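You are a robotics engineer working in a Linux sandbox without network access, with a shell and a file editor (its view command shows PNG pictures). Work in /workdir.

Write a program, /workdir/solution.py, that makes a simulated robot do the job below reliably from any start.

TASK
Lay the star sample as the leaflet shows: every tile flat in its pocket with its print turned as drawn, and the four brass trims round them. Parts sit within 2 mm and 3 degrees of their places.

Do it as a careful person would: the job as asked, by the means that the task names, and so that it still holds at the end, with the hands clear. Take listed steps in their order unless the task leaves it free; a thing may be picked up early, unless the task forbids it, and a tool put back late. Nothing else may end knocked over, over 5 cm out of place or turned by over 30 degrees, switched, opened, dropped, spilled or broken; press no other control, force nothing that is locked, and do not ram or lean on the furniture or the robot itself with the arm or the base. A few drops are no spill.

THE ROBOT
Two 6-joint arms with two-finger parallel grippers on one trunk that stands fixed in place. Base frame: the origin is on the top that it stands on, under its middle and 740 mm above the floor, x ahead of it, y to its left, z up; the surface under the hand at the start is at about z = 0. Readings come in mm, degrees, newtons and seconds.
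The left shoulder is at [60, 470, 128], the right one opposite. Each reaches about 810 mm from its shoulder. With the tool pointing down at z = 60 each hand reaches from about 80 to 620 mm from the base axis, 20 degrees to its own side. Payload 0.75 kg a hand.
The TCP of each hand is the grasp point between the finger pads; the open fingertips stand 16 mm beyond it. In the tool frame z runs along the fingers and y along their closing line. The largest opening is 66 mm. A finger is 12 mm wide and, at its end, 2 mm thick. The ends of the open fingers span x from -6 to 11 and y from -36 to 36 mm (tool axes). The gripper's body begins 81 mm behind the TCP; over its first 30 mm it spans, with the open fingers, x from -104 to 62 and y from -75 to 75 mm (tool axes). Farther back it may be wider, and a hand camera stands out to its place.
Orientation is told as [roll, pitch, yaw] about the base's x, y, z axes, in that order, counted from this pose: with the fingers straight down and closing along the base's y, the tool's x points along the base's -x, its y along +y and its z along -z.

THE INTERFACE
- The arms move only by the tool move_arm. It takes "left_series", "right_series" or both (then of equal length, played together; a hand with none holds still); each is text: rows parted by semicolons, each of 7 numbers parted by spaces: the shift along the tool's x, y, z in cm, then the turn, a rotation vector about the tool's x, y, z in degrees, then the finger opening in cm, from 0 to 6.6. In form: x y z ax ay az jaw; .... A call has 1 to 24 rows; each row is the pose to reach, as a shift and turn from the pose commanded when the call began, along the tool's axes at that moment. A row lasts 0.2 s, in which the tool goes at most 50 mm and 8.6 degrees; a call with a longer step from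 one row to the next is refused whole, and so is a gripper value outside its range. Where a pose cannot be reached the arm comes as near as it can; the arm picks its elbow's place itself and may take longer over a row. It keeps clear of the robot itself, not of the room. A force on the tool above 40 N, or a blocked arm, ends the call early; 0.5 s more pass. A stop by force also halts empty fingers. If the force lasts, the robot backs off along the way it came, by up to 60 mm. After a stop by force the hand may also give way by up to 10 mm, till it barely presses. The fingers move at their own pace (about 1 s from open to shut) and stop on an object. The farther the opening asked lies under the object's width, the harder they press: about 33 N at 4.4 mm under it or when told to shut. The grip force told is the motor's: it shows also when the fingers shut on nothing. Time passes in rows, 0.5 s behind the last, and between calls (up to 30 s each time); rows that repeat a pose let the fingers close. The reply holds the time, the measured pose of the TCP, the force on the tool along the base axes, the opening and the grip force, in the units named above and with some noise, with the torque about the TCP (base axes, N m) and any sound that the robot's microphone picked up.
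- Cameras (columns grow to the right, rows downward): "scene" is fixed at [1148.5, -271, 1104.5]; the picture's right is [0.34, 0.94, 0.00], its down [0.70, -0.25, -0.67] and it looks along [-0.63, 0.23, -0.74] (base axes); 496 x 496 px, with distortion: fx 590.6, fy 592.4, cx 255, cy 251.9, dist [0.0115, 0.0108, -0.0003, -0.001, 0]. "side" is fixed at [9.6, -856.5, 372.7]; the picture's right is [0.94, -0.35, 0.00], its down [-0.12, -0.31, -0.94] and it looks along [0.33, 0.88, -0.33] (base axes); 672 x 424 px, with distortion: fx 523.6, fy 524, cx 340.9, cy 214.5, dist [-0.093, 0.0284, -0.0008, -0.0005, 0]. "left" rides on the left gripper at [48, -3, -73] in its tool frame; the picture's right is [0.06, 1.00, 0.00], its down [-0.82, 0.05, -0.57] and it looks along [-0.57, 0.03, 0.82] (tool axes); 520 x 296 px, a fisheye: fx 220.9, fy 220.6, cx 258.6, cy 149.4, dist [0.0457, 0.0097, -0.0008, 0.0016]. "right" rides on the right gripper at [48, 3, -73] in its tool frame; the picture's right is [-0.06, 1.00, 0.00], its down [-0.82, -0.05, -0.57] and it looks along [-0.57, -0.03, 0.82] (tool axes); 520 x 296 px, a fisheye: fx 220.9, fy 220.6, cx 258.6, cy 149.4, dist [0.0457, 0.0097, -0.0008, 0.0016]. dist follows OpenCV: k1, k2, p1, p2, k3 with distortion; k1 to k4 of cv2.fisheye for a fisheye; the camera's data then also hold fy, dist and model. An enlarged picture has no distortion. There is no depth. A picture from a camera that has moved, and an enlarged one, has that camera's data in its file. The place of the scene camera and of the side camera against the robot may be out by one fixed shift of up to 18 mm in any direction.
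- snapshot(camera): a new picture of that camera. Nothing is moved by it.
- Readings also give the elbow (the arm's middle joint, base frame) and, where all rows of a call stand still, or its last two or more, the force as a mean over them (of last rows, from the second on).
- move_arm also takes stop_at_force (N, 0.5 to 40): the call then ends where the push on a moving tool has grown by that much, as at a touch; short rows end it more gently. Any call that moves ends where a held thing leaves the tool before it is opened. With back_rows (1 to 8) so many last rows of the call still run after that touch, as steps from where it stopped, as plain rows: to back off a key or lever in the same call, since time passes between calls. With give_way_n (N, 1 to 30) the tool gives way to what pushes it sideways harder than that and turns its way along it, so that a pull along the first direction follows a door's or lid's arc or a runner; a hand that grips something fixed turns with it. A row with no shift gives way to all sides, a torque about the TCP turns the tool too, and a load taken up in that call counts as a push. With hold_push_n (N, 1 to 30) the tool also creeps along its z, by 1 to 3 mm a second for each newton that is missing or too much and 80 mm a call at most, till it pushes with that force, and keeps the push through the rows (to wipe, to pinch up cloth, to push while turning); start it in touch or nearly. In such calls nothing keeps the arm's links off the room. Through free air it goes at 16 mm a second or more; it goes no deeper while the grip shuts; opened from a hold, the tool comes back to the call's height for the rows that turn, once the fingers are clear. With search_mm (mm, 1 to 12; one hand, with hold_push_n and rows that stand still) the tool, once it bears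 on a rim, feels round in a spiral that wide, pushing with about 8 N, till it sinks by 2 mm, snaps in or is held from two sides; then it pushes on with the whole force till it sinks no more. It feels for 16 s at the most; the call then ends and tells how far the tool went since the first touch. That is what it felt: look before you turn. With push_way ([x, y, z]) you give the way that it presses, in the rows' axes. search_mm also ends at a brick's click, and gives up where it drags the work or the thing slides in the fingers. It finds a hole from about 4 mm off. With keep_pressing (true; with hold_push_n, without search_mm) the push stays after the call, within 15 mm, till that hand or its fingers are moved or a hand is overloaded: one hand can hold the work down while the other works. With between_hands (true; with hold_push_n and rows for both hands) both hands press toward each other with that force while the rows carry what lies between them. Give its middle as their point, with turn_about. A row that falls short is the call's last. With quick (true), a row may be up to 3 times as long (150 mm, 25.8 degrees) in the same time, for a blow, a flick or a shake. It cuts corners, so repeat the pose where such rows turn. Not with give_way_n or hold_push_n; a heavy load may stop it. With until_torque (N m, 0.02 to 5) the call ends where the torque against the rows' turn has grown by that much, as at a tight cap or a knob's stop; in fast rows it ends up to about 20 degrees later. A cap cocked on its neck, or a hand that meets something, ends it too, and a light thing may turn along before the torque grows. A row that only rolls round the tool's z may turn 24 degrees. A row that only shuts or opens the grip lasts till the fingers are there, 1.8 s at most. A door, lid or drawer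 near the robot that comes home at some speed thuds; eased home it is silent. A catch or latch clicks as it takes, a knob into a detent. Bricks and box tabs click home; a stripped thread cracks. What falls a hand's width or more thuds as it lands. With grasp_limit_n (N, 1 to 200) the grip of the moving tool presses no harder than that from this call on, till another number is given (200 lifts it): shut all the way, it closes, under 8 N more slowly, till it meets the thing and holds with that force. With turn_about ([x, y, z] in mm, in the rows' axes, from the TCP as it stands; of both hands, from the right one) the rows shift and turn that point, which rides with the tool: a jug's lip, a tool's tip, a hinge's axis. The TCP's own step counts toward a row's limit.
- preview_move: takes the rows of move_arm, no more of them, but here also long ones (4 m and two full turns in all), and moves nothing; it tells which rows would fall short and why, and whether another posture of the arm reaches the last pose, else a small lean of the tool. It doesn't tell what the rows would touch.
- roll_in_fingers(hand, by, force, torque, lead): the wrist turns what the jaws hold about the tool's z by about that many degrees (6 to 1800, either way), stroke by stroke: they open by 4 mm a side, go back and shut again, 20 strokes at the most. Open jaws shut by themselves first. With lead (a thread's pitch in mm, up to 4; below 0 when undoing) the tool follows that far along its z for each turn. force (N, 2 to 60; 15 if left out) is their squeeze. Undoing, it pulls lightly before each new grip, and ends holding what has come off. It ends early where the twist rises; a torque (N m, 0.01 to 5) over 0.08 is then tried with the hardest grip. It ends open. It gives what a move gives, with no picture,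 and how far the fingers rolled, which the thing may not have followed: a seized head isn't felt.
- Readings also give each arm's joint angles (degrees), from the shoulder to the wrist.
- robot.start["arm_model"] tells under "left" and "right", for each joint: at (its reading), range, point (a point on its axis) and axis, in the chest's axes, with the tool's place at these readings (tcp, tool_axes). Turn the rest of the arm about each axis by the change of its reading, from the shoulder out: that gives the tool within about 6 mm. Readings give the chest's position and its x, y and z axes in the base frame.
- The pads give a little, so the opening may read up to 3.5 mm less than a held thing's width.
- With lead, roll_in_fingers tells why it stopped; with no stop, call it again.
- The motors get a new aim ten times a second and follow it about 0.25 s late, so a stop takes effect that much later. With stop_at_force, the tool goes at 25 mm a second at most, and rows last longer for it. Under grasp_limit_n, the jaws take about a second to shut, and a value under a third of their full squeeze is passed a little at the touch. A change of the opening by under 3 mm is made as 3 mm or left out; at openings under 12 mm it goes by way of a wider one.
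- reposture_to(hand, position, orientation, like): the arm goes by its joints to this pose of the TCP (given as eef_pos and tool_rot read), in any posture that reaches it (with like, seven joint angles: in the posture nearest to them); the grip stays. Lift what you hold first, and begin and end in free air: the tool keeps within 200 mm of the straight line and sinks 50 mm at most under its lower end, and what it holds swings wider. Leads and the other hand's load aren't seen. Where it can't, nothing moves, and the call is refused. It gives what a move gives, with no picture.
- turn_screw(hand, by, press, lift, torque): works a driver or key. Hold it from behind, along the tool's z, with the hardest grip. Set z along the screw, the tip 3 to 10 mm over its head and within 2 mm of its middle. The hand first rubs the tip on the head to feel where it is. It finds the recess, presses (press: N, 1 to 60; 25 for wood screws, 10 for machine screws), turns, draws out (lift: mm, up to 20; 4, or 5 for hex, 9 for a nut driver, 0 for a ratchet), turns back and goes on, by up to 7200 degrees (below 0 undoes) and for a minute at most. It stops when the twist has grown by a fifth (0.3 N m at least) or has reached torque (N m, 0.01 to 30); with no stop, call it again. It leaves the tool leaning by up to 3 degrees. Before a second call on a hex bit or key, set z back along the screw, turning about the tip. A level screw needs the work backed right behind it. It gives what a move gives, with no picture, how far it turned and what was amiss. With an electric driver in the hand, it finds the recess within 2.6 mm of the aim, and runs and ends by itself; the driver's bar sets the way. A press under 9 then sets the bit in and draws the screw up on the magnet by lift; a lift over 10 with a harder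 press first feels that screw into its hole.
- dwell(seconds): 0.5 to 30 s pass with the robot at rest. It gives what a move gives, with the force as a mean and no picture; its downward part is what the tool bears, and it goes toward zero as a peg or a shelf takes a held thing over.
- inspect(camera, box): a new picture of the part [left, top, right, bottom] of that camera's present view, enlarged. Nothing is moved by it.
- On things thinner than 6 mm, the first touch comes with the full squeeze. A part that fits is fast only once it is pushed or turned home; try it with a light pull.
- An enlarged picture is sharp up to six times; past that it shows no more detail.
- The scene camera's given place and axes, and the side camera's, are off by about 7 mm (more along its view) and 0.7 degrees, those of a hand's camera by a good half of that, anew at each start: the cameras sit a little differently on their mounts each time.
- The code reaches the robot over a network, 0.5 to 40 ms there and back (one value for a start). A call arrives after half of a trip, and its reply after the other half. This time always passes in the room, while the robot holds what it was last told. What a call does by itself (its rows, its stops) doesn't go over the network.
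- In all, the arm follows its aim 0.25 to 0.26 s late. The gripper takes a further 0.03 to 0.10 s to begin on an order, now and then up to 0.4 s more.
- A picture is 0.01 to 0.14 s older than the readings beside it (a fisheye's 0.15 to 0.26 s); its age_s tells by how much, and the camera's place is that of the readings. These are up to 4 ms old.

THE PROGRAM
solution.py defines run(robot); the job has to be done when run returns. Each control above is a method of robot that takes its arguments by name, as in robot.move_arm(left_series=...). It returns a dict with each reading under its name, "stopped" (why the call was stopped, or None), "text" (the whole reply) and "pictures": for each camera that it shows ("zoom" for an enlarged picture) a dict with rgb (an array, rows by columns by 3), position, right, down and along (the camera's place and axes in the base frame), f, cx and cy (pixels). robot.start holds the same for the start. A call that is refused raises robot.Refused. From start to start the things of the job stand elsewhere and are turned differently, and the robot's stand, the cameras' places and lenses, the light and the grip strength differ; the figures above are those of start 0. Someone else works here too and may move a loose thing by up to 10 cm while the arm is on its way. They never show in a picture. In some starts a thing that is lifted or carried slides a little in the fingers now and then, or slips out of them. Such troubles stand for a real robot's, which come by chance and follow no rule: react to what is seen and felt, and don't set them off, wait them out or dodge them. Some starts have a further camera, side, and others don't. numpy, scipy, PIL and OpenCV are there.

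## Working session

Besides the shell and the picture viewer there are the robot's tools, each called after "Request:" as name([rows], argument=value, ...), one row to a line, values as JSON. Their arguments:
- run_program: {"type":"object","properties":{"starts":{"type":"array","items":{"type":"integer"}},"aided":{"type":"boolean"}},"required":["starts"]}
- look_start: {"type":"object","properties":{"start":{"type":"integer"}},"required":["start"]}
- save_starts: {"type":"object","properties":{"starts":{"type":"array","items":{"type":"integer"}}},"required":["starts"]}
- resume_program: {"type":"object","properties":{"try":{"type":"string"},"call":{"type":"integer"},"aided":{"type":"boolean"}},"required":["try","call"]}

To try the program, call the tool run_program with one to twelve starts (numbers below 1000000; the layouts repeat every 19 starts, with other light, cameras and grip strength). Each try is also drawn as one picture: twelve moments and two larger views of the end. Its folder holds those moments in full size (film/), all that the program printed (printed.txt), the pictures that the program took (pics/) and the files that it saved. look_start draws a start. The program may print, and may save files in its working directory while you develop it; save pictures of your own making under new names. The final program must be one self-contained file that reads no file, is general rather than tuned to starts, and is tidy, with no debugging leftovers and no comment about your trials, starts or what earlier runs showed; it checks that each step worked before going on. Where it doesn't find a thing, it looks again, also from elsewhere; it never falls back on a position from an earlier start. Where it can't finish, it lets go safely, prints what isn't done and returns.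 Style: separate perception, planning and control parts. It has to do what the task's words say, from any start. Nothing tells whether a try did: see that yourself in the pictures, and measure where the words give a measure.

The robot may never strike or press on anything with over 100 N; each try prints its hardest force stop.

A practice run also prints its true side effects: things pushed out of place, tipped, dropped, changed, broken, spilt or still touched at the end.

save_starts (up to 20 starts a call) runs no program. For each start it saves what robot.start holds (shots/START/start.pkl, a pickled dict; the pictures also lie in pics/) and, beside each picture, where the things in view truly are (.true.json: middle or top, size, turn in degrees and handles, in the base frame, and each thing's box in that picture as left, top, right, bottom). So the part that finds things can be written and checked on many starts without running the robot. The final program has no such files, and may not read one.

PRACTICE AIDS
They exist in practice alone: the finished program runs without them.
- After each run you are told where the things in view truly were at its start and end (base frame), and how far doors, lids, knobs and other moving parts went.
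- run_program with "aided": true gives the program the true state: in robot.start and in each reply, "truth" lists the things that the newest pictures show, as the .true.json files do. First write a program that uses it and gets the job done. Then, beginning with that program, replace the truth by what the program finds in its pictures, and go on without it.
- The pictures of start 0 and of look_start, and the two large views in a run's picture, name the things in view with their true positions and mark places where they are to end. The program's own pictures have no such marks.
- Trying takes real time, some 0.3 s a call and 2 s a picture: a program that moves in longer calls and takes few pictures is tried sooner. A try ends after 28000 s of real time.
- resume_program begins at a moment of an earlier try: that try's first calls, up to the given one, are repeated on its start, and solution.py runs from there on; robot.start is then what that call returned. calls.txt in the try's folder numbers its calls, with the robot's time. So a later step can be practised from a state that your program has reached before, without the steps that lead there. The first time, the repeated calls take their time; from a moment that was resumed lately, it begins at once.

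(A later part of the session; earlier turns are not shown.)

```bash
cd /workdir; cat src/d_find.py src/e_kin.py
```

```text
# ======================================================================================================
# Perception: finding things in a picture
# ======================================================================================================

class Plan:
    """A picture redrawn as the plan of one level: rows run along the base's x, columns along its y."""

    def __init__(self, view, level, middle, half, step, others=()):
        self.step = step
        ticks = np.arange(-half, half + step / 2, step)
        self.points = np.stack(np.meshgrid(middle[0] + ticks, middle[1] + ticks, [level], indexing="ij"), -1)[:, :, 0]
        self.rgb = view.sample(view.project(self.points))
        self.seen = view.shows(self.points, view.cover(others), level + 2.5)

    def stencil(self, half, yaw):
        """The coordinates, in axes turned by yaw, of the cells of a square patch."""
        ticks = np.arange(-int(half / self.step), int(half / self.step) + 1) * self.step
        x, y = np.meshgrid(ticks, ticks, indexing="ij")
        c, s = np.cos(np.radians(yaw)), np.sin(np.radians(yaw))
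        return c * x + s * y, c * y - s * x

    def summed(self, values, kernel):
        return cv2.filter2D((values * self.seen).astype(np.float32), -1, kernel.astype(np.float32),
                            borderType=cv2.BORDER_CONSTANT)

    def peaks(self, score, least, apart):
        """The cells where score is at least least and the highest within apart, the best first."""
        size = 2 * int(apart / self.step) + 1
        cells = np.argwhere((score >= least) & (score == cv2.dilate(score, np.ones((size, size), np.uint8))))
        return sorted(map(tuple, cells), key=lambda cell: -score[cell])


def grid_guess(view, middle=(300.0, 0.0)):
    """The rough pose of the grid's green rim in a picture from high above, or None."""
    plan = Plan(view, RIM_TOP, middle, 300.0, 3.0)
    green = (plan.rgb[..., 1] - plan.rgb[..., ::2].max(2)) / (plan.rgb.mean(2) + 12) > 0.1
    yaws, scores = np.arange(-44.0, 45.0, 2.0), []
    for yaw in yaws:
        x, y = plan.stencil(200.0, yaw)
        ring = np.exp(-0.5 * ((np.maximum(abs(x), abs(y)) - (RIM_INNER + RIM_OUTER) / 2) / 9.0) ** 2)
        scores.append(plan.summed(green, ring / ring.sum()))
    turn, row, column = np.unravel_index(np.argmax(scores), np.shape(scores))
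    if scores[turn][row, column] < 0.12:
        return None
    return pose((*plan.points[row, column, :2], 0.0), (0, 0, yaws[turn]))


def locate_grid(view, places, parts):
    """The pose of the grid, with these parts at these places in it, or None; the view's tool is fitted to it."""
    guess = grid_guess(view)
    if guess is None:
        return None
    believed, grid = view.tool, Thing("grid", guess)
    others = [Thing(part.kind, guess @ place) for part, place in zip(parts, places)]
    fit(view, [grid], (20, 14, 10, 6), tool=spread_of(30, 5), others=others, paints=["rim"])
    if fit(view, [grid], (5, 3, 2), tool=spread_of(30, 5), others=others)[grid].share() < 0.5:
        return None
    place = believed @ inverse(view.tool) @ guess
    place = pose((*place[:2, 3], 0), (0, 0, yaw_of(place)))
    view.tool = place @ inverse(guess) @ view.tool
    return place


def fit_fingers(views):
    """How the camera's mount has to be corrected for the fingers to show where they do, or None."""
    view = copy.copy(views[-1])
    view.tool, view.riders, view.rgb = np.eye(4), [], np.mean([each.rgb for each in views], 0)
    found = []
    for depth in (0.0, -8.0, 8.0):
        fingers = Thing("fingers", pose(depth * view.mount[:3, 2]), finger_shape(view.opening))
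        found.append(fit(view, [fingers], narrowing(35), free={fingers: spread_of(14.0, 0.85)})[fingers])
    best = max(found, key=Edges.share)
    return inverse(best.thing.pose) if best.share() > 0.75 else None


def colour_votes(rgb):
    """For navy, light (white or pale blue) and yellow: per cell, +1 where it has that colour and -1 where not."""
    blue, green = -yellowness(rgb), np.log((rgb[..., 1] + 6) / (rgb[..., 0] + 6))
    navy = np.clip((blue - 0.14) / 0.04, -1, 1)
    light = np.minimum(-navy, np.clip(np.minimum(blue + 0.1, 0.16 - green) / 0.03, -1, 1))
    return navy, light, np.clip((-0.45 - blue) / 0.1, -1, 1)


def tile_guesses(plan):
    """Rough tiles, wherever the plan shows a tile's print."""
    navy, light, yellow = colour_votes(plan.rgb)
    labels, scores = [], []
    for yaw in np.arange(0.0, 360.0, 7.5):
        x, y = plan.stencil(36.0, yaw)
        face = np.maximum(abs(x), abs(y)) < 23.5
        bright, dark = face & (x + y > 2), face & (x + y < -2)
        dark_score = plan.summed(navy, dark / dark.sum())
        for kind, votes in (("point", light), ("centre", yellow)):
            bright_score = plan.summed(votes, bright / bright.sum())
            labels.append((kind, yaw))
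            scores.append(np.minimum(bright_score, dark_score) / 2 + (bright_score + dark_score) / 4)
        if yaw < 90:
            reach = np.maximum(abs(x), abs(y)) + 2.6 * np.minimum(abs(x), abs(y))
            star, ground = reach < 16, face & (reach > 25)
            star_score, ground_score = plan.summed(navy, star / star.sum()), plan.summed(light, ground / ground.sum())
            labels.append(("corner", yaw))
            scores.append(np.minimum(star_score + 0.2, ground_score) / 2 + (star_score + ground_score) / 4)
    best, guesses = np.argmax(scores, 0), []
    for cell in plan.peaks(np.max(scores, 0), 0.55, 24.0):
        kind, yaw = labels[best[cell]]
        tile = Thing(kind, pose(plan.points[cell] - (0, 0, TILE_HEIGHT), (0, 0, yaw)))
        if all(np.linalg.norm(tile.position - other.position) > 35 for other in guesses):
            guesses.append(tile)
    return guesses


def refine_loose(view, thing, others, reaches, shift, turn):
    """Fit a thing that lies about where it is believed to; returns its Edges. A trim's roll does not show."""
    spread = spread_of(shift, (0.3 if thing.kind == "trim" else turn, turn, turn), thing.pose[:3, :3])
    return fit(view, [thing], reaches, free={thing: spread}, others=others)[thing]


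def pixels_per_mm(view, point):
    return view.focus / max(view.in_camera(np.asarray(point, float))[2], 40.0)


def shows_print(view, tile):
    """Whether the two colours of a tile's print differ as they should, as far as they show."""
    if tile.kind == "trim":
        return True
    cover = view.cover([])
    light, navy = (face_colour(view, tile, paint, cover, 1.0) for paint in ("light", "navy"))
    if light is None or navy is None:
        return True
    contrast = yellowness(light) - yellowness(navy)
    return contrast > 0.6 if tile.kind == "centre" else 0 < contrast < 0.9


def is_same(a, b):
    """Whether two sightings can be of one tile that has not moved."""
    turn = wrapped(yaw_of(a.pose) - yaw_of(b.pose), 90.0 if a.kind == "corner" else 360.0)
    return a.kind == b.kind and np.linalg.norm((a.position - b.position)[:2]) < 22 and abs(turn) < 15


def find_tiles(view, middle, half, laid=()):
    """The tiles that a picture shows round middle, apart from the laid ones."""
    tiles = []
    for tile in tile_guesses(Plan(view, FLOOR + TILE_HEIGHT, middle, half, 2.0)):
        if not any(is_same(tile, part) for part in laid):
            scale = pixels_per_mm(view, tile.position)
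            edges = refine_loose(view, tile, [], [max(2.5, scale * reach) for reach in (5, 4, 2.5, 1.5, 1)], 12.0, 6.0)
            found = edges.in_place()
            sides = np.bincount(tile.shape.edge[found[tile.shape.square[found]]])
            if edges.share() > 0.6 and (sides > 6).sum() >= 3:
                tiles.append(tile)
    return tiles


def misfit(view, part, place, others):
    """How far a part's upper corners show from those of its place, along and across it; inf if it does not show."""
    reaches = narrowing(4 * pixels_per_mm(view, part.position))
    edges = refine_loose(view, part, others, reaches, 3.0, 4.0)
    if edges.share(1.6) < 0.6 or not (shows_ends(edges, others) if part.kind == "trim" else shows_print(view, part)):
        return np.full(2, np.inf)
    upper, camera = part.shape.corners[part.shape.corners[:, 2] > 0], carry(inverse(place), view.camera[:3, 3])
    rays = carry(inverse(place) @ part.pose, upper) - camera
    return np.abs(camera + rays * (upper - camera)[:, 2:] / rays[:, 2:] - upper).max(0)[:2]


def bar_guesses(view, middle, half, known=()):
    """The rough poses of the long yellow bars that a picture shows round middle, apart from the known things."""
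    plan = Plan(view, BOARD_TOP + TRIM_HEIGHT / 2, middle, half, 3.0)
    votes, guesses = colour_votes(plan.rgb)[2], []
    votes[~view.shows(plan.points, view.cover(known, margin=2), 1.0)] = 0
    yaws = np.arange(-90.0, 90.0, 1.5)
    bars = [(abs(x) < TRIM_LENGTH / 2) * np.exp(-0.5 * (y / 3.0) ** 2)
            for x, y in (plan.stencil(TRIM_LENGTH / 2, yaw) for yaw in yaws)]
    while len(guesses) < 4:
        scores = np.array([plan.summed(votes, bar / bar.sum()) for bar in bars])
        turn, row, column = np.unravel_index(scores.argmax(), scores.shape)
        if scores[turn, row, column] < 0.35:
            break
        guesses.append(pose(plan.points[row, column], (0, 0, yaws[turn])))
        local = np.abs(carry(inverse(guesses[-1]), plan.points))
        votes[(local[..., 0] < TRIM_LENGTH / 2 + 20) & (local[..., 1] < 17) & (votes > 0)] = -0.2
    return guesses


def outline_score(view, trim, others):
    """How much brass a trim's outline takes in beside the other trims, less all else that it takes in; in pixels."""
    inside = (view.cover([trim], margin=0) > 0) & (view.cover(others, margin=1) == 0)
    return colour_votes(view.rgb[inside])[2].sum()


def shows_ends(edges, others):
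    """Whether each end of a trim was found in place, or else meets another trim."""
    trim, found = edges.thing, edges.in_place()
    ends = trim.shape.point[found[np.abs(trim.shape.along[found, 0]) < 0.9], 0]
    mitres = {sign: carry(trim.pose, [(sign * TRIM_RADIUS, 0, TRIM_HEIGHT / 2)]) for sign in (1, -1)}
    return all((sign * ends > 0).sum() > 2 or any(other.distance(mitre) < 3 for other in others)
               for sign, mitre in mitres.items())


def identify_trim(view, guess, others=(), on_grid=False):
    """The trim that best explains a yellow bar, or None.

    It stands either way round or lies on its side, at any level. On the grid it is most likely to be down in
    a channel, where it may lean with one edge on a rib.
    """
    camera, fits = view.camera[:3, 3], []
    reaches = [max(2.5, pixels_per_mm(view, guess[:3, 3]) * reach) for reach in (10, 7, 4, 2.5, 1.5, 1)]
    levels = (35.0,) if on_grid else (8.0, 21.0, 35.0)
    ways = [(flip, roll, level, False) for flip, roll in ((0, 0), (180, 0), (0, 90), (0, -90)) for level in levels]
    ways += [(flip, roll, 23 + abs(roll) / 11, True) for flip in (0, 180) for roll in (0, -12, -24, 24) if on_grid]
    for flip, roll, level, is_down in ways:
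        middle = camera + (guess[:3, 3] - camera) * (level - camera[2]) / (guess[2, 3] - camera[2])
        place = pose(middle, (0, 0, yaw_of(guess) + flip))
        trim = Thing("trim", place @ pose(turn=(roll, 0, 0)) @ pose((0, 0, -TRIM_HEIGHT / 2)))
        give = spread_of((12.0, 12.0, 0.5 if is_down else 12.0), (0.3, 0.2 if is_down else 3.0, 3.0), place[:3, :3])
        edges = fit(view, [trim], reaches, free={trim: give}, others=others)[trim]
        merit = 3 + edges.share() + 0.15 * shows_ends(edges, others) + 0.25 * is_down
        fits.append((outline_score(view, trim, others) * merit, edges))
    identify_trim.fits = fits
    edges = max(fits, key=lambda each: each[0])[1]
    edges.thing.spread = edges.spread
    return edges.thing if edges.share(1.6) > 0.55 and shows_ends(edges, others) else None


# ======================================================================================================
# Planning: the arms' kinematics
# ======================================================================================================

class Chain:
    """Where an arm's six joints put its tool, and back."""

    JOINTS = [0, 1, 3, 4, 5, 6]

    def __init__(self, start, side):
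        model, chest = start["arm_model"][side], np.array(start["chest position"], float)
        self.rest, self.range, axes, points = (np.array(model[key], float)[self.JOINTS]
                                               for key in ("at", "range", "axis", "point"))
        self.axes, self.points = unit(axes), points + chest
        self.tool = frame(model["tcp"] + chest, np.array(model["tool_axes"]).T)

    def forward(self, joints):
        """The tool's pose, and its twist for a degree of each joint."""
        link, axes, points = np.eye(4), [], []
        for axis, point, angle in zip(self.axes, self.points, joints - self.rest):
            axes.append(link[:3, :3] @ axis)
            points.append(carry(link, point))
            turn = pose(turn=axis * angle)
            turn[:3, 3] = point - turn[:3, :3] @ point
            link = link @ turn
        tool = link @ self.tool
        return tool, np.vstack([np.radians(np.cross(axes, tool[:3, 3] - np.array(points))).T, np.transpose(axes)])

    def place(self, joints):
        return self.forward(joints)[0]

    def solve(self, target, joints):
        """The joint angles near these that reach target, or None."""
        joints = np.array(joints, float)
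        for _ in range(40):
            tool, slope = self.forward(joints)
            miss = twist_between(tool, target)
            if np.abs(miss).max() < 1e-3:
                return joints
            step = np.linalg.solve(slope.T @ slope + 1e-4 * np.eye(6), slope.T @ miss)
            joints += step * min(1.0, 20 / np.abs(step).max())
        return None

    def reach(self, target, offsets):
        """The joint readings, with the elbow up and within their ranges, that reach target, or None."""
        joints = np.array([0.0, 20.0, 80.0, 0.0, 80.0, 0.0])
        now, aim = self.place(joints)[:2, 3] - self.points[0, :2], target[:2, 3] - self.points[0, :2]
        joints[0] = wrapped(np.degrees(np.arctan2(*aim[::-1]) - np.arctan2(*now[::-1]))) * np.sign(self.axes[0, 2])
        tool, slope = self.forward(joints)
        joints[5] = wrapped(yaw_of(target) - yaw_of(tool)) * np.sign(slope[5, 5])
        joints = self.solve(target, joints)
        if joints is None:
            return None
        joints = wrapped(joints - offsets)
        return joints if ((joints > self.range[:, 0]) & (joints < self.range[:, 1])).all() else None

    def span(self, joints):
        """How far out from the shoulder the tool is."""
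        return np.linalg.norm(self.place(joints)[:2, 3] - self.points[0, :2])

    def drawn_in(self, target, joints):
        """The joint angles near these that reach target, drawn toward the shoulder as far as need be; or None."""
        inward = np.r_[unit(self.points[0, :2] - target[:2, 3]), 0]
        for distance in np.arange(0.0, 120.0, 4.0):
            found = self.solve(pose(distance * inward) @ target, joints)
            if found is not None and found[2] > 20 and np.abs(found - joints).max() < 90:
                return found
        return None

    def line(self, start, end, pace):
        """The joint angles, at most pace mm apart, along a straight way that begins and ends gently.

        The tool turns about the vertical and changes its lean evenly, so what it holds level stays level.
        """
        a, b = self.place(start), self.place(end)
        spin = self.forward((start + end) / 2)[1][5] @ (end - start)
        spin += wrapped(bearing(b) - bearing(a) - spin)
        shift, tip = b[:3, 3] - a[:3, 3], twist_between(a, pose(turn=-spin * UP) @ b)[3:]
        turn = max(abs(spin) + np.linalg.norm(tip), np.abs(end - start)[[0, 5]].sum())
        count = int(max(np.linalg.norm(shift) / pace, turn / 7.0)) + 1
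        speeds = np.r_[0.5, np.ones(count - 1), 0.4, 0.1] if count > 1 else np.ones(1)
        path = []
        for share in np.cumsum(speeds[:-1]) / speeds.sum():
            tool = twisted(twisted(a, share * np.r_[shift, tip]), np.r_[0, 0, 0, share * spin * UP])
            path.append(self.drawn_in(tool, start + share * (end - start)))
        return [*path, end]


def joint_offsets(sightings, grid):
    """The grid's pose and each arm's joint offsets that best explain the sightings.

    A sighting is an arm, its joint readings and its tool's pose against the grid as its camera saw it.
    """
    arms = list(dict.fromkeys(arm for arm, _, _ in sightings))

    def unpack(values):
        return pose((*values[:2], 0), (0, 0, values[2])), dict(zip(arms, values[3:].reshape(-1, 6)))

    def errors(values):
        place, offsets = unpack(values)
        misses = [twist_between(arm.chain.place(joints + offsets[arm]), place @ tool) / (1, 1, 1, 0.25, 0.25, 0.25)
                  for arm, joints, tool in sightings]
        return np.concatenate([*misses, values[3:] / 2.0])

    start = np.r_[grid[:2, 3], yaw_of(grid), np.zeros(6 * len(arms))]
    return unpack(least_squares(errors, start, loss="soft_l1", f_scale=2.0).x)
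```

```bash
cd /workdir; cat src/f_plan.py src/g_arm.py
```

```text
# ======================================================================================================
# Planning: what goes where, with which hand and which grasp
# ======================================================================================================

TILE_TOP = FLOOR + TILE_HEIGHT
TRAVEL_HEIGHT, MEETING_HEIGHT, GRASP_DEPTH = 60.0, 72.0, 5.2
LEANS = (0, 10, -10, 18, -18, 26, -26, 33, -33)
HAND_BODY = np.array(list(itertools.product((-104, 62), (-75, 75), (-81, -111))), float)
CAMERA_PLACE = np.array([48.0, 0.0, -73.0])


class Slot:
    """The place of one part in the grid's axes, the leaflet's step that fills it, and what lies there."""

    def __init__(self, step, kind, place):
        self.step, self.kind, self.pose, self.part = step, kind, place, None

    def __str__(self):
        return f"the {self.kind} {'' if self.kind == 'trim' else 'tile '}of step {self.step} at " \
               f"({self.pose[0, 3]:.0f}, {self.pose[1, 3]:.0f}) mm from the grid's middle"

    def places(self):
        """The poses in which a part is right here: a corner tile's star looks the same four ways round."""
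        return [self.pose @ pose(turn=(0, 0, yaw)) for yaw in ((0, 90, 180, 270) if self.kind == "corner" else (0,))]


def leaflet():
    """The leaflet's steps 2 to 6; the star is one quarter, repeated four times round the middle."""
    near, far = PITCH / 2, 3 * PITCH / 2
    quarter = [("centre", near, near, 180), ("point", far, near, -90), ("point", near, far, 90),
               ("corner", far, far, 0), ("trim", 0, TRIM_RADIUS, 0)]
    slots = []
    for turn, (kind, x, y, yaw) in itertools.product((0, 90, 180, 270), quarter):
        place = pose(turn=(0, 0, turn)) @ pose((x, y, FLOOR), (0, 0, yaw))
        point_step = 3 if abs(place[0, 3]) > abs(place[1, 3]) else 4
        slots.append(Slot({"centre": 2, "point": point_step, "corner": 5, "trim": 6}[kind], kind, place))
    return sorted(slots, key=lambda slot: slot.step)


def fingertip_height(tool, opening=0.0):
    """The height of the lowest corner of the fingers' ends."""
    return carry(tool, [FINGERTIP + (x, y * opening / 2, 0) for x in (-5, 5) for y in (-1, 1)])[:, 2].min()


def at_height(tool, height):
    return raised(tool, height - fingertip_height(tool))


def at_least(tool, height):
    return at_height(tool, max(height, fingertip_height(tool)))


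def face_towards(part, direction=UP):
    """The middle of the face round a part's x axis that looks most that way, in the part's axes; z points out."""
    corners = part.shape.corners
    turn = max((pose(turn=(roll, 0, 0)) for roll in (0, 90, 180, 270)), key=lambda a: direction @ (part.pose @ a)[:3, 2])
    return pose((corners.min(0) + corners.max(0) + turn[:3, 2] * np.ptp(corners, axis=0)) / 2) @ turn


def is_near(a, b):
    """Whether a part at one pose is nearly in the other."""
    return (np.abs(twist_between(a, b)) < (8, 8, 12, 20, 20, 14)).all()


def hand_of(arm):
    """An arm's fingers as a thing that hides what is behind it."""
    return Thing("hand", arm.tool, Shape(np.vstack(finger_corners(arm.width))))


def on_its_side(part):
    return abs(part.pose[2, 1]) > abs(part.pose[2, 2])


class Grasp:
    """A way to take a part from one face.

    yaw and lean turn the hand against that face and shift moves it along; the fingertips reach depth below
    the face and stand off by gap while open.
    """

    def __init__(self, part, yaw, lean, shift=0.0, direction=UP):
        self.part, self.yaw, self.lean, self.shift, self.face = part, yaw, lean, shift, face_towards(part, direction)
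        self.breadth, self.thickness = (np.ptp(part.shape.corners, axis=0) @ np.abs(self.face[:3, :3]))[1:]
        self.depth, self.gap = GRASP_DEPTH, 7.0

    @property
    def opening(self):
        return self.breadth + 2 * self.gap

    def tool_at(self, place):
        """The tool's pose when the part has this pose."""
        tool = tool_pose((self.shift, 0, 0), self.yaw, self.lean) @ pose(-FINGERTIP)
        return place @ self.face @ at_height(tool, -self.depth)

    def tool_over(self, spot):
        """The tool's pose when the part rests on a level spot with the gripped face up."""
        return self.tool_at(raised(spot, self.thickness) @ inverse(self.face))

    @property
    def tool(self):
        return self.tool_at(self.part.pose)

    @property
    def end_view(self):
        """The pose, turned as for the grasp, that has that end of a trim close before the camera which is on its side."""
        face, tool = self.part.pose @ self.face, self.tool
        end = carry(face, (np.sign(face[:3, 0] @ tool[:3, 0]) * (TRIM_LENGTH - TRIM_WIDTH) / 2, 0, 0))
        return pose(end - carry(tool, (20, 0, 50))) @ tool

    def room(self, obstacles):
        """The least distance from the obstacles at which the fingers come down and close."""
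        spots = [(x * (5 + 0.3 * up), y * (2 + 0.45 * up), -up) for x in (-1, 0, 1) for y in (0, 1) for up in (0, 7, 16)]
        openings = (self.opening, self.breadth + 1)
        points = carry(self.tool, np.vstack([finger_points(o, sign, spots) for o in openings for sign in (1, -1)]))
        return min([thing.distance(points) for thing in obstacles if thing is not self.part], default=np.inf)

    def make_room(self, obstacles):
        """Open the fingers less, or grip less deep, where neighbours are close; returns what that costs."""
        near = [thing for thing in obstacles if thing.distance([self.tool[:3, 3]]) < 60]
        choices = []
        for self.depth, self.gap in itertools.product((GRASP_DEPTH, 4.0), (7.0, 5.0, 3.5, 2.5)):
            room = min(self.room(near), self.gap / 2)
            cost = 20 / room ** 2 + 2 * (GRASP_DEPTH - self.depth) if room > 0.5 else np.inf
            choices.append((cost, self.depth, self.gap))
        cost, self.depth, self.gap = min(choices)
        return cost


def strain(arm, tool):
    """What it costs to work at a pose: a straight elbow or wrist, a wound-up wrist, a flat view, the leaflet near.

    A pose at which something has gone wrong before costs more, so that the next try is made another way.
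    """
    joints = arm.chain.reach(at_least(tool, TRAVEL_HEIGHT + 5), arm.offsets)
    if joints is None or joints[2] < 30 or joints[4] < 22 or abs(joints[5]) > 167:
        return np.inf
    sight, body = unit(tool[:3, :3] @ (FINGERTIP - CAMERA_PLACE)), carry(tool, HAND_BODY)
    excess = [(abs(joints[2] - 100) - 35) / 8, (42 - joints[4]) / 5, (abs(joints[5]) - 120) / 40,
              (np.degrees(np.arccos(-sight[2])) - 28) / 8, ((body[:, 0] - body[:, 2] / 2).max() - 470) / 15]
    failed = sum((np.abs(twist_between(tool, each)) < (20, 20, 60, 8, 8, 25)).all() for each in arm.troubles)
    return (np.maximum(excess, 0) ** 2).sum() + 3 * failed


def stretch(arm, *places):
    """A quick measure of how hard it is for an arm to reach these places."""
    return sum((np.linalg.norm(place[:2, 3] - arm.chain.points[0, :2]) / 560) ** 12 for place in places)


def cheapest(choices):
    """The rest of the choice that begins with the least cost, or None if none can be done."""
    cost, *choice = min(choices, key=lambda choice: choice[0], default=[np.inf])
    return choice if cost < np.inf else None


def overhead(arms, place, height=240.0, yaws=(90, -90), towards=None):
    """The easiest (arm, pose), the first arm for choice, to look down on a place, straight if it can be; or None.

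    With the usual yaws the place's x runs across the picture. The view opens to the side of towards, if it can.
    """
    choices = []
    for (order, arm), yaw, lean, slant in itertools.product(enumerate(arms), yaws, (10, 18, 2, -8), (0, 14, -14)):
        camera = tool_pose(place[:3, 3], yaw_of(place) + yaw, slant) @ pose((0, 0, place[2, 3] - height), (0, lean, 0))
        tool = camera @ pose(-CAMERA_PLACE)
        away = towards is not None and tool[:2, 0] @ (towards - place[:3, 3])[:2] > 0
        cost = strain(arm, tool) + stretch(arm, place) + abs(lean - 10) / 6 + abs(slant) / 2 + 4 * away + order
        choices.append((cost, arm, tool))
    return cheapest(choices)


def best_press(arms, place):
    """The easiest (arm, pose) to set the fingertips on a place, or None."""
    tools = [(lean, tool_pose(place[:3, 3], yaw_of(place) + yaw, lean) @ pose(-FINGERTIP))
             for yaw in (0, 90, 180, 270) for lean in LEANS]
    return cheapest((strain(arm, tool) + (lean / 12) ** 2, arm, tool) for arm in arms for lean, tool in tools)


def pairings(arms, parts, slots, grid, first=None):
    """The parts and slots of one kind as (part, slot) for the next step, matched so that all stay within easy reach.

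    The part first, if there is one, gets a slot of that step and heads the list.
    """
    costs = np.array([[min(stretch(arm, part.pose, grid @ slot.pose) for arm in arms) for slot in slots]
                      for part in parts]).reshape(len(parts), len(slots))
    due, urgent = np.array([slot.step == slots[0].step for slot in slots]), np.array([part is first for part in parts])
    pairs = [(parts[i], slots[j]) for i, j in zip(*linear_sum_assignment(costs - 1e4 * np.outer(1 + urgent, due)))
             if due[j]]
    return sorted(pairs, key=lambda pair: (pair[0] is not first, stretch(arms[0], pair[0].pose)))


def best_grasp(arms, part, places, obstacles):
    """The easiest (arm, grasp, index of a place) to bring a part to one of these poses, or None."""
    choices, is_trim = [], part.kind == "trim"
    ways = itertools.product((0, 180), (0, 25, -25, 45, -45)) if is_trim else [(yaw, 0) for yaw in (0, 90, 180, 270)]
    for (yaw, shift), lean in itertools.product(ways, LEANS):
        grasp = Grasp(part, yaw, lean, shift)
        cost = grasp.make_room(obstacles) + (lean / 12) ** 2 + (shift / 15) ** 2
        for arm in arms:
            if stretch(arm, part.pose) < 25 and cost < min([choice[0] for choice in choices], default=np.inf):
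                taking = cost + strain(arm, grasp.tool) + (strain(arm, grasp.end_view) / 2 if is_trim else 0)
                choices += [(taking + strain(arm, grasp.tool_at(place)), arm, grasp, k)
                            for k, place in enumerate(places) if taking < np.inf]
    return cheapest(choices)


def leads_on(arms, kind, spot, places):
    """Whether a part that is put down at a spot can be brought from there to one of these poses."""
    return best_grasp(arms, Thing(kind, spot), places, []) is not None


def best_handover(arms, trim, middle, spots, obstacles):
    """The easiest way to stand a lying trim up: (giver, its grasp, the trim's meeting pose, taker, its grasp, spot).

    The hands meet near middle, each tilted halfway to its own side, and hold the trim side by side. A trim that
    has toppled off its board has its top turned away from the middle, so that face is the one to come up.
    """
    givings, top = [], (0, np.sign(trim.position[1] - middle[1]), 0) @ trim.pose[:3, :3]
    for (giver, taker), yaw, lean, shift in itertools.product((arms, arms[::-1]), (0, 180), LEANS[:5], (18, -18)):
        first, direction = Grasp(trim, yaw, lean, shift), unit(UP + (0, taker.outward, 0))
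        taking = first.make_room(obstacles) + strain(giver, first.tool) + strain(giver, first.end_view) / 2
        for turn, ahead in itertools.product((0, 180), (0, 40)) if taking < np.inf else ():
            face = pose((middle[0] + ahead, middle[1], MEETING_HEIGHT), (45 * taker.outward, 0, 0))
            meeting = face @ pose(turn=turn * UP) @ inverse(first.face)
            cost = taking + (lean / 10) ** 2 + strain(giver, first.tool_at(meeting))
            givings.append((cost + 15 * (direction @ meeting[:3, :3] @ top < 0), giver, first, meeting, taker, direction))
    choices = []
    for giving, giver, first, meeting, taker, direction in sorted(givings, key=lambda each: each[0])[:6]:
        for yaw, lean in itertools.product((0, 180), LEANS[:5]):
            second = Grasp(Thing("trim", meeting), yaw, lean, -first.shift, direction)
            cost = giving + (lean / 10) ** 2 + strain(taker, second.tool)
            choices += [(cost + strain(taker, second.tool_over(spot)), giver, first, meeting, taker, second, spot)
                        for spot in spots if cost < np.inf]
    return cheapest(choices)


# ======================================================================================================
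# Control: one soft arm and its camera
# ======================================================================================================

WIDE, CLOSE = (112, 0, 408, 296), (150, 0, 370, 220)


class Mishap(Exception):
    """A step did not go as planned: the hand met something, lost its load, or a thing was not where expected."""


class GridLost(Mishap):
    """The grid does not show where it was."""


class Load:
    """A part in the fingers, in the tool's axes: what was known as it was gripped, and how it sits now.

    Its refuge is a pose of the tool at which it can be let go, over a surface at the height floor.
    """

    def __init__(self, grasp, tool):
        self.part, self.breadth, self.opening = grasp.part, grasp.breadth, grasp.opening
        self.refuge, self.floor = tool, grasp.part.bottom
        self.known = grasp.part.carried(inverse(tool))
        face = aligned(self.known.pose @ grasp.face, np.array([0.0, 1.0, 0.0]))
        face[1, 3] = 0
        self.known.pose = self.pose = face @ inverse(grasp.face)
        free = np.diag([1, 0, 1, 0, 1, 0])
        self.known.spread = free @ self.known.spread @ free + spread_of((0.2, 0.5, 0.2), (0.4, 0.3, 0.6))


class Arm:
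    """Brings the fingers to poses in the room, allowing for the joints' offsets, sag and friction.

    A joint only follows once its command is some way ahead, so the commands lead the joints by the middle
    (sag) and the half width (slack) of that dead band. Both are learned further from every small step.
    """

    SCATTER = np.array([0.08, 0.14, 0.18, 0.15, 0.2, 0.18])

    def __init__(self, robot, side):
        self.robot, self.side, self.outward = robot, side, 1 if side == "left" else -1
        self.chain = Chain(robot.start, side)
        self.offsets, self.drift = np.zeros(6), np.zeros(6)
        self.sag, self.slack = np.array([0, -1.1, -0.58, 0, 0, 0]), np.array([0.3, 0.66, 0.43, 0.07, 0.13, 0.18])
        self.mounts, self.mount_error, self.white = {}, np.eye(4), np.ones(3)
        self.opening, self.load, self.troubles = FULL_OPENING, None, []
        self.read(robot.start)
        self.command = self.reading

    def read(self, reply):
        def value(name):
            return np.array(reply[f"{self.side}_{name}"], float)
        axes = Rotation.from_euler("xyz", value("tool_rot"), degrees=True).as_matrix() @ TOOL_DOWN
        self.reading, self.all_joints = frame(value("eef_pos"), axes), value("joint angles")
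        joints = self.chain.solve(self.reading, self.all_joints[Chain.JOINTS])
        self.joints = self.all_joints[Chain.JOINTS] if joints is None else joints
        self.width, self.force = float(value("grip_width")), value("contact_force")

    @property
    def tool(self):
        """Where the tool is believed to be in truth."""
        return twisted(self.chain.place(self.joints + self.offsets), self.drift)

    @property
    def holds(self):
        return self.load is not None and abs(self.width - self.load.breadth + 1) < 2.5

    def locate(self, tool):
        """Take it that the tool is now at this pose."""
        self.drift = twist_between(self.chain.place(self.joints + self.offsets), tool)

    def joints_for(self, tool):
        joints = self.chain.reach(twisted(tool, -self.drift), self.offsets)
        if joints is None:
            raise Mishap("a pose is out of reach")
        return joints

    def look(self, box=WIDE):
        picture = self.robot.inspect(camera=self.side, box=list(box))["pictures"]["zoom"]
        if box not in self.mounts:
            axes = np.transpose([picture["right"], picture["down"], picture["along"]])
            self.mounts[box] = inverse(self.reading) @ frame(picture["position"], axes)
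            self.mounts[box][:3, 3] = next(iter(self.mounts.values()))[:3, 3]
        return View(picture, self.mount_error @ self.mounts[box], self.tool, self.width, self.white)

    def lead(self, joints, way=0.0):
        """The pose to command for these angles when the joints move this way; the shoulder lags more far out."""
        far = np.eye(6)[1] * (self.chain.span(joints) - 450) / 100
        return self.chain.place(joints + self.sag - 0.28 * far + way * (self.slack + 0.1 * far))

    def call(self, control, **arguments):
        try:
            reply = control(**arguments)
        except self.robot.Refused as refusal:
            raise Mishap(str(refusal)) from refusal
        self.read(reply)
        if reply["stopped"]:
            self.command = self.lead(self.joints)
            raise Mishap(reply["stopped"])

    def send(self, poses):
        """Command these poses, one row each or as many as the step to it needs."""
        steps = []
        for before, after in zip([self.command, *poses], poses):
            step = twist_between(before, after)
            count = int(max(np.linalg.norm(step[:3]) / 49, np.linalg.norm(step[3:]) / 8.4)) + 1
            steps += [twisted(before, step * (k + 1) / count) for k in range(count)]
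        for first in range(0, len(steps), 24):
            part, back = steps[first:first + 24], inverse(self.command)
            twists = [twist_between(np.eye(4), back @ each) for each in part]
            rows = [" ".join(f"{v:.4f}" for v in (*t[:3] / 10, *t[3:], self.opening / 10)) for t in twists]
            self.call(self.robot.move_arm, **{f"{self.side}_series": "; ".join(rows)})
            self.command = part[-1]

    def move(self, *tools, pace=30.0):
        """Move the tool through these poses on straight lines."""
        path, way, rows = [self.joints], np.zeros(6), []
        for tool in tools:
            path += self.chain.line(path[-1], self.joints_for(tool), pace)
        if any(joints is None for joints in path):
            raise Mishap("the way is out of reach")
        for before, after in zip(path, path[1:]):
            way = np.where(np.abs(after - before) > 0.01, np.sign(after - before), way)
            rows += [self.lead(joints, way) for joints in ([after] if rows else [before, after])]
        self.send([*rows, rows[-1], self.lead(path[-1])])

    def miss(self, tool):
        """The twist that the fingertips still have to make, in the level axes of that pose."""
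        twist = twist_between(self.tool @ pose(FINGERTIP), tool @ pose(FINGERTIP))
        return (twist.reshape(2, 3) @ heading(tool)).ravel()

    def nudge(self, tool, tolerance, clearance=0.0):
        """One small step toward a pose, or to clearance mm above it.

        Every joint that moves ends a little off, so of the three big ones only those move that have to.
        """
        now, slope = self.chain.forward(self.joints + self.offsets)
        slope[:3] += np.radians(np.cross(slope[3:].T, now[:3, :3] @ FINGERTIP)).T
        slope = np.kron(np.eye(2), heading(tool).T) @ slope / tolerance[:, None]
        miss, choices = self.miss(tool) / tolerance, []
        for big in itertools.product((0, 1), repeat=3):
            moved = np.r_[big, 1, 1, 1]
            solver = np.linalg.pinv(slope * moved)
            spread = np.linalg.norm(slope * moved * self.SCATTER, axis=1)
            if (np.abs(miss - slope @ solver @ miss) < 0.7).all():
                choices.append((spread @ spread, spread[2], moved, solver))
        _, spread, moved, solver = min(choices, key=lambda choice: choice[0])
        step = solver @ miss
        lift = max(clearance / tolerance[2], 1.2 * spread - 0.7, 0.0)
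        if clearance:
            step += lift * np.linalg.pinv((slope * moved)[[0, 1, 2, 5]])[:, 2]
            way = np.sign(step)
        else:
            way, step = np.sign(step), step + lift * solver[:, 2]
        way *= moved * np.clip(np.abs(step) / 0.1 + (np.arange(6) < 3), 0, 1)
        start, shares = self.joints, [0.3, 0.6, 0.8, 0.95, 1, 1] if np.abs(step).max() > 1 else [1, 1]
        self.send([*(self.lead(start + share * step, way) for share in shares), self.lead(start + step)])
        short = 0.12 * np.clip(start + step - self.joints, -0.6, 0.6) * (step * way > 0.2)
        self.sag, self.slack = self.sag + short, np.clip(self.slack + short * way, 0.03, 1.2)

    def grip(self, opening):
        self.opening = opening
        self.send([self.command])

    def reseat(self, tool):
        """Go to a pose in free air by the joints, which also tells again exactly what is commanded."""
        like = self.all_joints.copy()
        like[Chain.JOINTS] = self.joints_for(tool)
        command = self.lead(like[Chain.JOINTS])
        angles = Rotation.from_matrix(command[:3, :3] @ TOOL_DOWN).as_euler("xyz", degrees=True)
        self.call(self.robot.reposture_to, hand=self.side, position=command[:3, 3].tolist(),
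                  orientation=angles.tolist(), like=like.tolist())
        self.command = command
```

```bash
cd /workdir; cat src/h_bench.py
```

```text
# ======================================================================================================
# Control: looking round and keeping track of what lies where
# ======================================================================================================

class Bench:
    """The two arms and all that is known of the grid, the loose parts and the laid ones."""

    def __init__(self, robot):
        self.arms = [Arm(robot, "left"), Arm(robot, "right")]
        self.grid, self.loose, self.slots = Thing("grid", pose((300, 0, 0))), [], leaflet()
        self.busy, self.boards = None, []

    @property
    def laid(self):
        return [slot.part for slot in self.slots if slot.part]

    @property
    def obstacles(self):
        block = Shape(list(itertools.product((-RIM_OUTER, RIM_OUTER), (-RIM_OUTER, RIM_OUTER), (0, RIB_TOP))))
        return [*self.loose, *self.laid, Thing("grid", self.grid.pose, block)]

    @property
    def busy_first(self):
        return sorted(self.arms, key=lambda arm: arm is not self.busy)

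    def on_grid(self, part):
        return np.abs(carry(inverse(self.grid.pose) @ part.pose, part.shape.point)[:, :2]).max(1).min() < RIM_OUTER - 3

    def is_clear(self, part, place, margin):
        """Whether a part would keep this far from all other loose ones in that pose."""
        outline = carry(place, part.shape.point)
        return all(other.distance(outline) > margin for other in self.loose if other is not part)

    def spots(self, part):
        """The free poses in which a part can be put down for a while: before or behind the grid, or on a board."""
        away = RIM_OUTER + (35 if part.kind == "trim" else 55)
        middle = np.mean([board[1] for board in self.boards] or [0.0])
        spots = [pose((x, middle, 0), (0, 0, 90)) for x in self.grid.position[0] + (-away, away) if 105 < x < 465]
        spots += [pose((*board, BOARD_TOP)) for board in self.boards]
        block = self.obstacles[-1]
        return [spot @ pose(turn=turn * UP) for spot in spots for turn in (0, 180)
                if self.is_clear(part, spot, 15) and block.distance(carry(spot, part.shape.point) * (1, 1, 0)) > 12]

    def parking(self, arm):
        return tool_pose((230, arm.outward * 400, 230))

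    def use(self, arm):
        """Let this arm (or none) have the bench: the other one goes up and to its own side."""
        if self.busy not in (arm, None):
            self.park(self.busy)
        self.busy = arm

    def park(self, arm):
        self.rise(arm, 130)
        arm.move(self.parking(arm), pace=45)

    def rise(self, arm, height):
        """Bring the fingertips straight up to at least this height, drawing in as far as the reach demands."""
        if fingertip_height(arm.tool) < height - 8:
            joints = arm.chain.drawn_in(twisted(at_height(arm.tool, height), -arm.drift), arm.joints + arm.offsets)
            if joints is None:
                raise Mishap("the hand cannot be raised")
            arm.move(twisted(arm.chain.place(joints), arm.drift), pace=20)

    def travel(self, arm, goal, opening=None):
        """Go to a pose above the work; large turns are made well back from the leaflet."""
        self.use(arm)
        self.rise(arm, TRAVEL_HEIGHT)
        arm.drift, arm.opening, way = np.zeros(6), opening or arm.opening, []
        if abs(arm.joints_for(goal) - arm.joints)[5] > 50 or arm.load and arm.load.part.kind == "trim":
            way = [pose((370 - tool[0, 3], 0, 0)) @ tool for tool in (arm.tool, goal) if tool[0, 3] > 380]
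        arm.move(*way, goal, pace=30 if arm.load else 45)

    def view_from(self, arm, tool, box=WIDE):
        self.travel(arm, tool, FULL_OPENING)
        return arm.look(box)

    def view_down(self, place, box=WIDE, **way):
        """A view from above a place, set right by the grid if the place is on it; the busy arm took it."""
        choice = overhead(self.busy_first, place, **way)
        if choice is None:
            raise Mishap("a place cannot be looked at")
        view = self.view_from(*choice, box)
        if np.abs(carry(inverse(self.grid.pose), place[:3, 3])[:2]).max() < RIM_OUTER:
            view.landmarks = self.sight_grid(self.busy, view, 1.5)
        return view

    def calibrate(self):
        """Find the grid, and learn from several views of it each camera's mount and each arm's joint offsets."""
        for arm in self.arms:
            arm.reseat(tool_pose((*arm.tool[:2, 3], 260)))
        for arm in self.arms:
            arm.move(self.parking(arm), pace=45)
        for _ in range(4):
            try:
                sightings = [sighting for arm in self.arms for sighting in self.study_grid(arm)]
                self.grid.pose, offsets = joint_offsets(sightings, self.grid.pose)
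                for arm in self.arms:
                    arm.offsets, arm.drift = offsets[arm], np.zeros(6)
                dbg('grid', self.grid.position, yaw_of(self.grid.pose), [a.offsets for a in self.arms], 'worst', np.abs([twist_between(a.chain.place(q + a.offsets), self.grid.pose @ T) for a, q, T in sightings]).max(0))
                first = self.arms[0]
                return self.sight_grid(first, self.view_from(first, tool_pose(self.grid.position + (-80, 80, 110))))
            except Mishap as mishap:
                dbg('survey', mishap)
                self.free_hands()
        raise Mishap("the grid could not be made out")

    def study_grid(self, arm):
        """Sightings of the grid from four sides; the fingers, seen in all, tell how the camera is mounted."""
        views, joints = [self.find_grid(arm)], [arm.joints]
        floor = carry(self.grid.pose, [slot.pose[:3, 3] for slot in self.slots])
        colour = np.median(views[0].colours(floor, views[0].cover([]), 0.0), 0) * arm.white
        arm.white = colour / colour.mean()
        for x, y, yaw in ((-90, 70, 0), (-10, 40, 90), (40, 80, -120)):
            arm.move(tool_pose(self.grid.position + (x, arm.outward * y, 110), arm.outward * yaw), pace=45)
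            views.append(arm.look())
            joints.append(arm.joints)
        correction = fit_fingers(views)
        if correction is None:
            raise Mishap("the fingers could not be made out")
        arm.mount_error = correction @ arm.mount_error
        views[0].tool = views[0].tool @ inverse(correction)
        for k, view in enumerate(views):
            view.mount = correction @ view.mount
            if k:
                drift = twist_between(arm.chain.place(joints[k - 1]), views[k - 1].tool)
                view.tool = twisted(arm.chain.place(joints[k]), drift)
                self.sight_grid(arm, view, loose=3.0)
        return [(arm, angles, inverse(self.grid.pose) @ view.tool) for angles, view in zip(joints, views)]

    def find_grid(self, arm):
        """Find the grid afresh from high above; what is laid in it goes with it. Returns the view."""
        for x, y, yaw in ((230, 30, 0), (160, 90, 0), (280, 110, -40), (200, -20, 30)):
            view = self.view_from(arm, tool_pose((x, arm.outward * y, 230), arm.outward * yaw))
            place = locate_grid(view, [inverse(self.grid.pose) @ part.pose for part in self.laid], self.laid)
            if place is not None:
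                for part in self.laid:
                    part.pose = place @ inverse(self.grid.pose) @ part.pose
                self.grid.pose = place
                arm.locate(view.tool)
                return view
        raise Mishap("the grid is not in sight")

    def sight_grid(self, arm, view, loose=1.0, others=()):
        """Tell from a view where the tool is against the grid; loose scales how far off it may be.

        Returns the Edges of the grid and of each laid part.
        """
        believed, landmarks = view.tool, [self.grid, *self.laid]
        scale = loose * pixels_per_mm(view, carry(believed, FINGERTIP) * (1, 1, 0) + (0, 0, FLOOR))
        found = fit(view, landmarks, narrowing(max(5 * scale, 5)), spread_of(3 * loose, 0.7 * loose), others=others)
        share = sum(edges.count(2.0) for edges in found.values()) / max(sum(edges.expected for edges in found.values()), 60)
        jump = twist_between(believed @ pose(FINGERTIP), view.tool @ pose(FINGERTIP))
        view.note = 'grid %.2f %s' % (share, jump[[0, 1, 2, 5]])
        if share < 0.5 or np.linalg.norm(jump[:3]) > 9 * loose or np.linalg.norm(jump[3:]) > 2 * loose:
            dbg(view.note)
            raise GridLost("the grid is not where it was")
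        arm.locate(view.tool)
        return found

    def scan(self, view, middle, half):
        """Note the loose parts that a view shows round middle; returns those that were not known yet."""
        new = []
        for tile in find_tiles(view, middle, half, self.laid):
            same = [part for part in self.loose
                    if part.kind == tile.kind and np.linalg.norm((part.position - tile.position)[:2]) < 20]
            self.loose = [part for part in self.loose if part not in same] + [tile]
            new += [] if same else [tile]
        trims = [part for part in self.loose + self.laid if part.kind == "trim"]
        bars = [Thing("trim", raised(bar, -TRIM_HEIGHT / 2), rough=True) for bar in bar_guesses(view, middle, half, trims)]
        self.loose += bars
        return new + bars

    def study_trim(self, trim):
        """Look straight down on a rough trim to tell exactly where and how it lies; forget it if it is not there."""
        place = pose(trim.middle, (0, 0, yaw_of(trim.pose)))
        for side in (None, None, 1, -1):
            view = self.view_down(place, towards=side and carry(place, (0, side, 0)))
            known = [part for part in self.loose + self.laid if part.kind == "trim" and not part.rough]
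            bars = bar_guesses(view, place[:3, 3], 180, known)
            if not bars:
                self.loose.remove(trim)
                return
            aimed, place = place, min(bars, key=lambda bar: np.linalg.norm(carry(inverse(place), bar[:3, 3]) * (0.2, 1, 0)))
            trim.pose = raised(place, -TRIM_HEIGHT / 2)
            if (np.abs(carry(inverse(place), aimed[:3, 3])[:2]) < (25, 11)).all():
                seen = identify_trim(view, place, known, self.on_grid(trim))
                dbg('   study', place[:2, 3], ' '.join('%.0f/%.2f/%d/%.0f' % (s / 4, e.share(), shows_ends(e, known), np.degrees(np.arctan2(e.thing.pose[2, 1], e.thing.pose[2, 2]))) for s, e in sorted(identify_trim.fits, key=lambda x: -x[0])[:6]), seen and (seen.middle, round(yaw_of(seen.pose), 1), seen.pose[2, :3]))
                if seen:
                    trim.pose, trim.spread, trim.rough = seen.pose, seen.spread, False
                    self.loose = [part for part in self.loose if not part.rough or trim.distance([part.middle]) > 5]
                    return

    def missing(self, kind):
        wanted = sum(slot.kind == kind and not slot.part for slot in self.slots)
        return wanted - sum(part.kind == kind for part in self.loose)

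    def search(self, kinds):
        """Look over the bench, the likeliest places first, till enough parts of these kinds are known."""
        for x, y in ((220, 245), (220, 380), (140, 160), (320, 300), (140, 330), (300, 130), (260, 520), (200, 10)):
            for arm in self.busy_first:
                if all(self.missing(kind) <= 0 for kind in kinds):
                    return
                spot = np.array([x, self.grid.position[1] + arm.outward * y, 250])
                self.scan(self.view_from(arm, tool_pose(spot)), spot + (110, 0, 0), 240)

    def survey(self):
        """Find all the tiles; the middle of those on either side is the middle of a board."""
        self.search(["centre", "point", "corner"])
        for side in (1, -1):
            row = [part.position[:2] for part in self.loose
                   if part.kind != "trim" and side * (part.position - self.grid.position)[1] > 0]
            self.boards += [np.mean(row, 0)] if len(row) > 4 else []

    def gather(self, kind):
        """The loose parts of one kind whose poses are known, looked for first if there are too few."""
        for _ in range(2):
            self.search([kind])
            for part in sorted(self.loose, key=lambda part: stretch(self.busy_first[0], part.pose)):
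                if part.kind == kind and part.rough and part in self.loose:
                    self.study_trim(part)
            if kind != "trim" or self.missing(kind) <= 0:
                break
        return [part for part in self.loose if part.kind == kind and not part.rough]

    def look_for(self, part):
        """Look down on where a part was last; returns what is found anew of its kind near there, or None."""
        self.loose = [each for each in self.loose if each is not part]
        place = pose(part.middle, (0, 0, yaw_of(part.pose)))
        for yaws in ((90, -90), (0, 180)):
            view = self.view_down(place, yaws=yaws)
            found = [each for each in self.scan(view, place[:3, 3], 200) if each.kind == part.kind]
            if found:
                found = min(found, key=lambda each: np.linalg.norm(each.middle - part.middle))
                if found.rough:
                    self.study_trim(found)
                return found if found in self.loose else None
        return None

    def doubtful(self):
        """The slots whose parts do not show in their places in views of the whole sample."""
        unseen = [slot for slot in self.slots if slot.part]
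        for yaw in (90, 180, -90):
            if unseen:
                found = self.view_down(self.grid.pose, height=280.0, yaws=(yaw, yaw + 30, yaw - 30)).landmarks
                dbg('   overview', ' '.join('%.2f' % (found[slot.part].count(1.6) / max(found[slot.part].expected, 30)) for slot in unseen))
                unseen = [slot for slot in unseen if found[slot.part].count(1.6) < 0.7 * max(found[slot.part].expected, 30)]
        return unseen

    def free_hands(self):
        """After a mishap: get both hands up into free air and make sure of what they are commanded."""
        for arm in self.busy_first[::-1]:
            if not arm.holds and arm.load:
                arm.load, arm.opening = None, arm.load.opening
            try:
                self.rise(arm, TRAVEL_HEIGHT + 10)
            except Mishap as mishap:
                print(f"The {arm.side} hand did not rise freely: {mishap}")
            arm.reseat(at_least(arm.tool, TRAVEL_HEIGHT + 15) if arm is self.busy else self.parking(arm))
```

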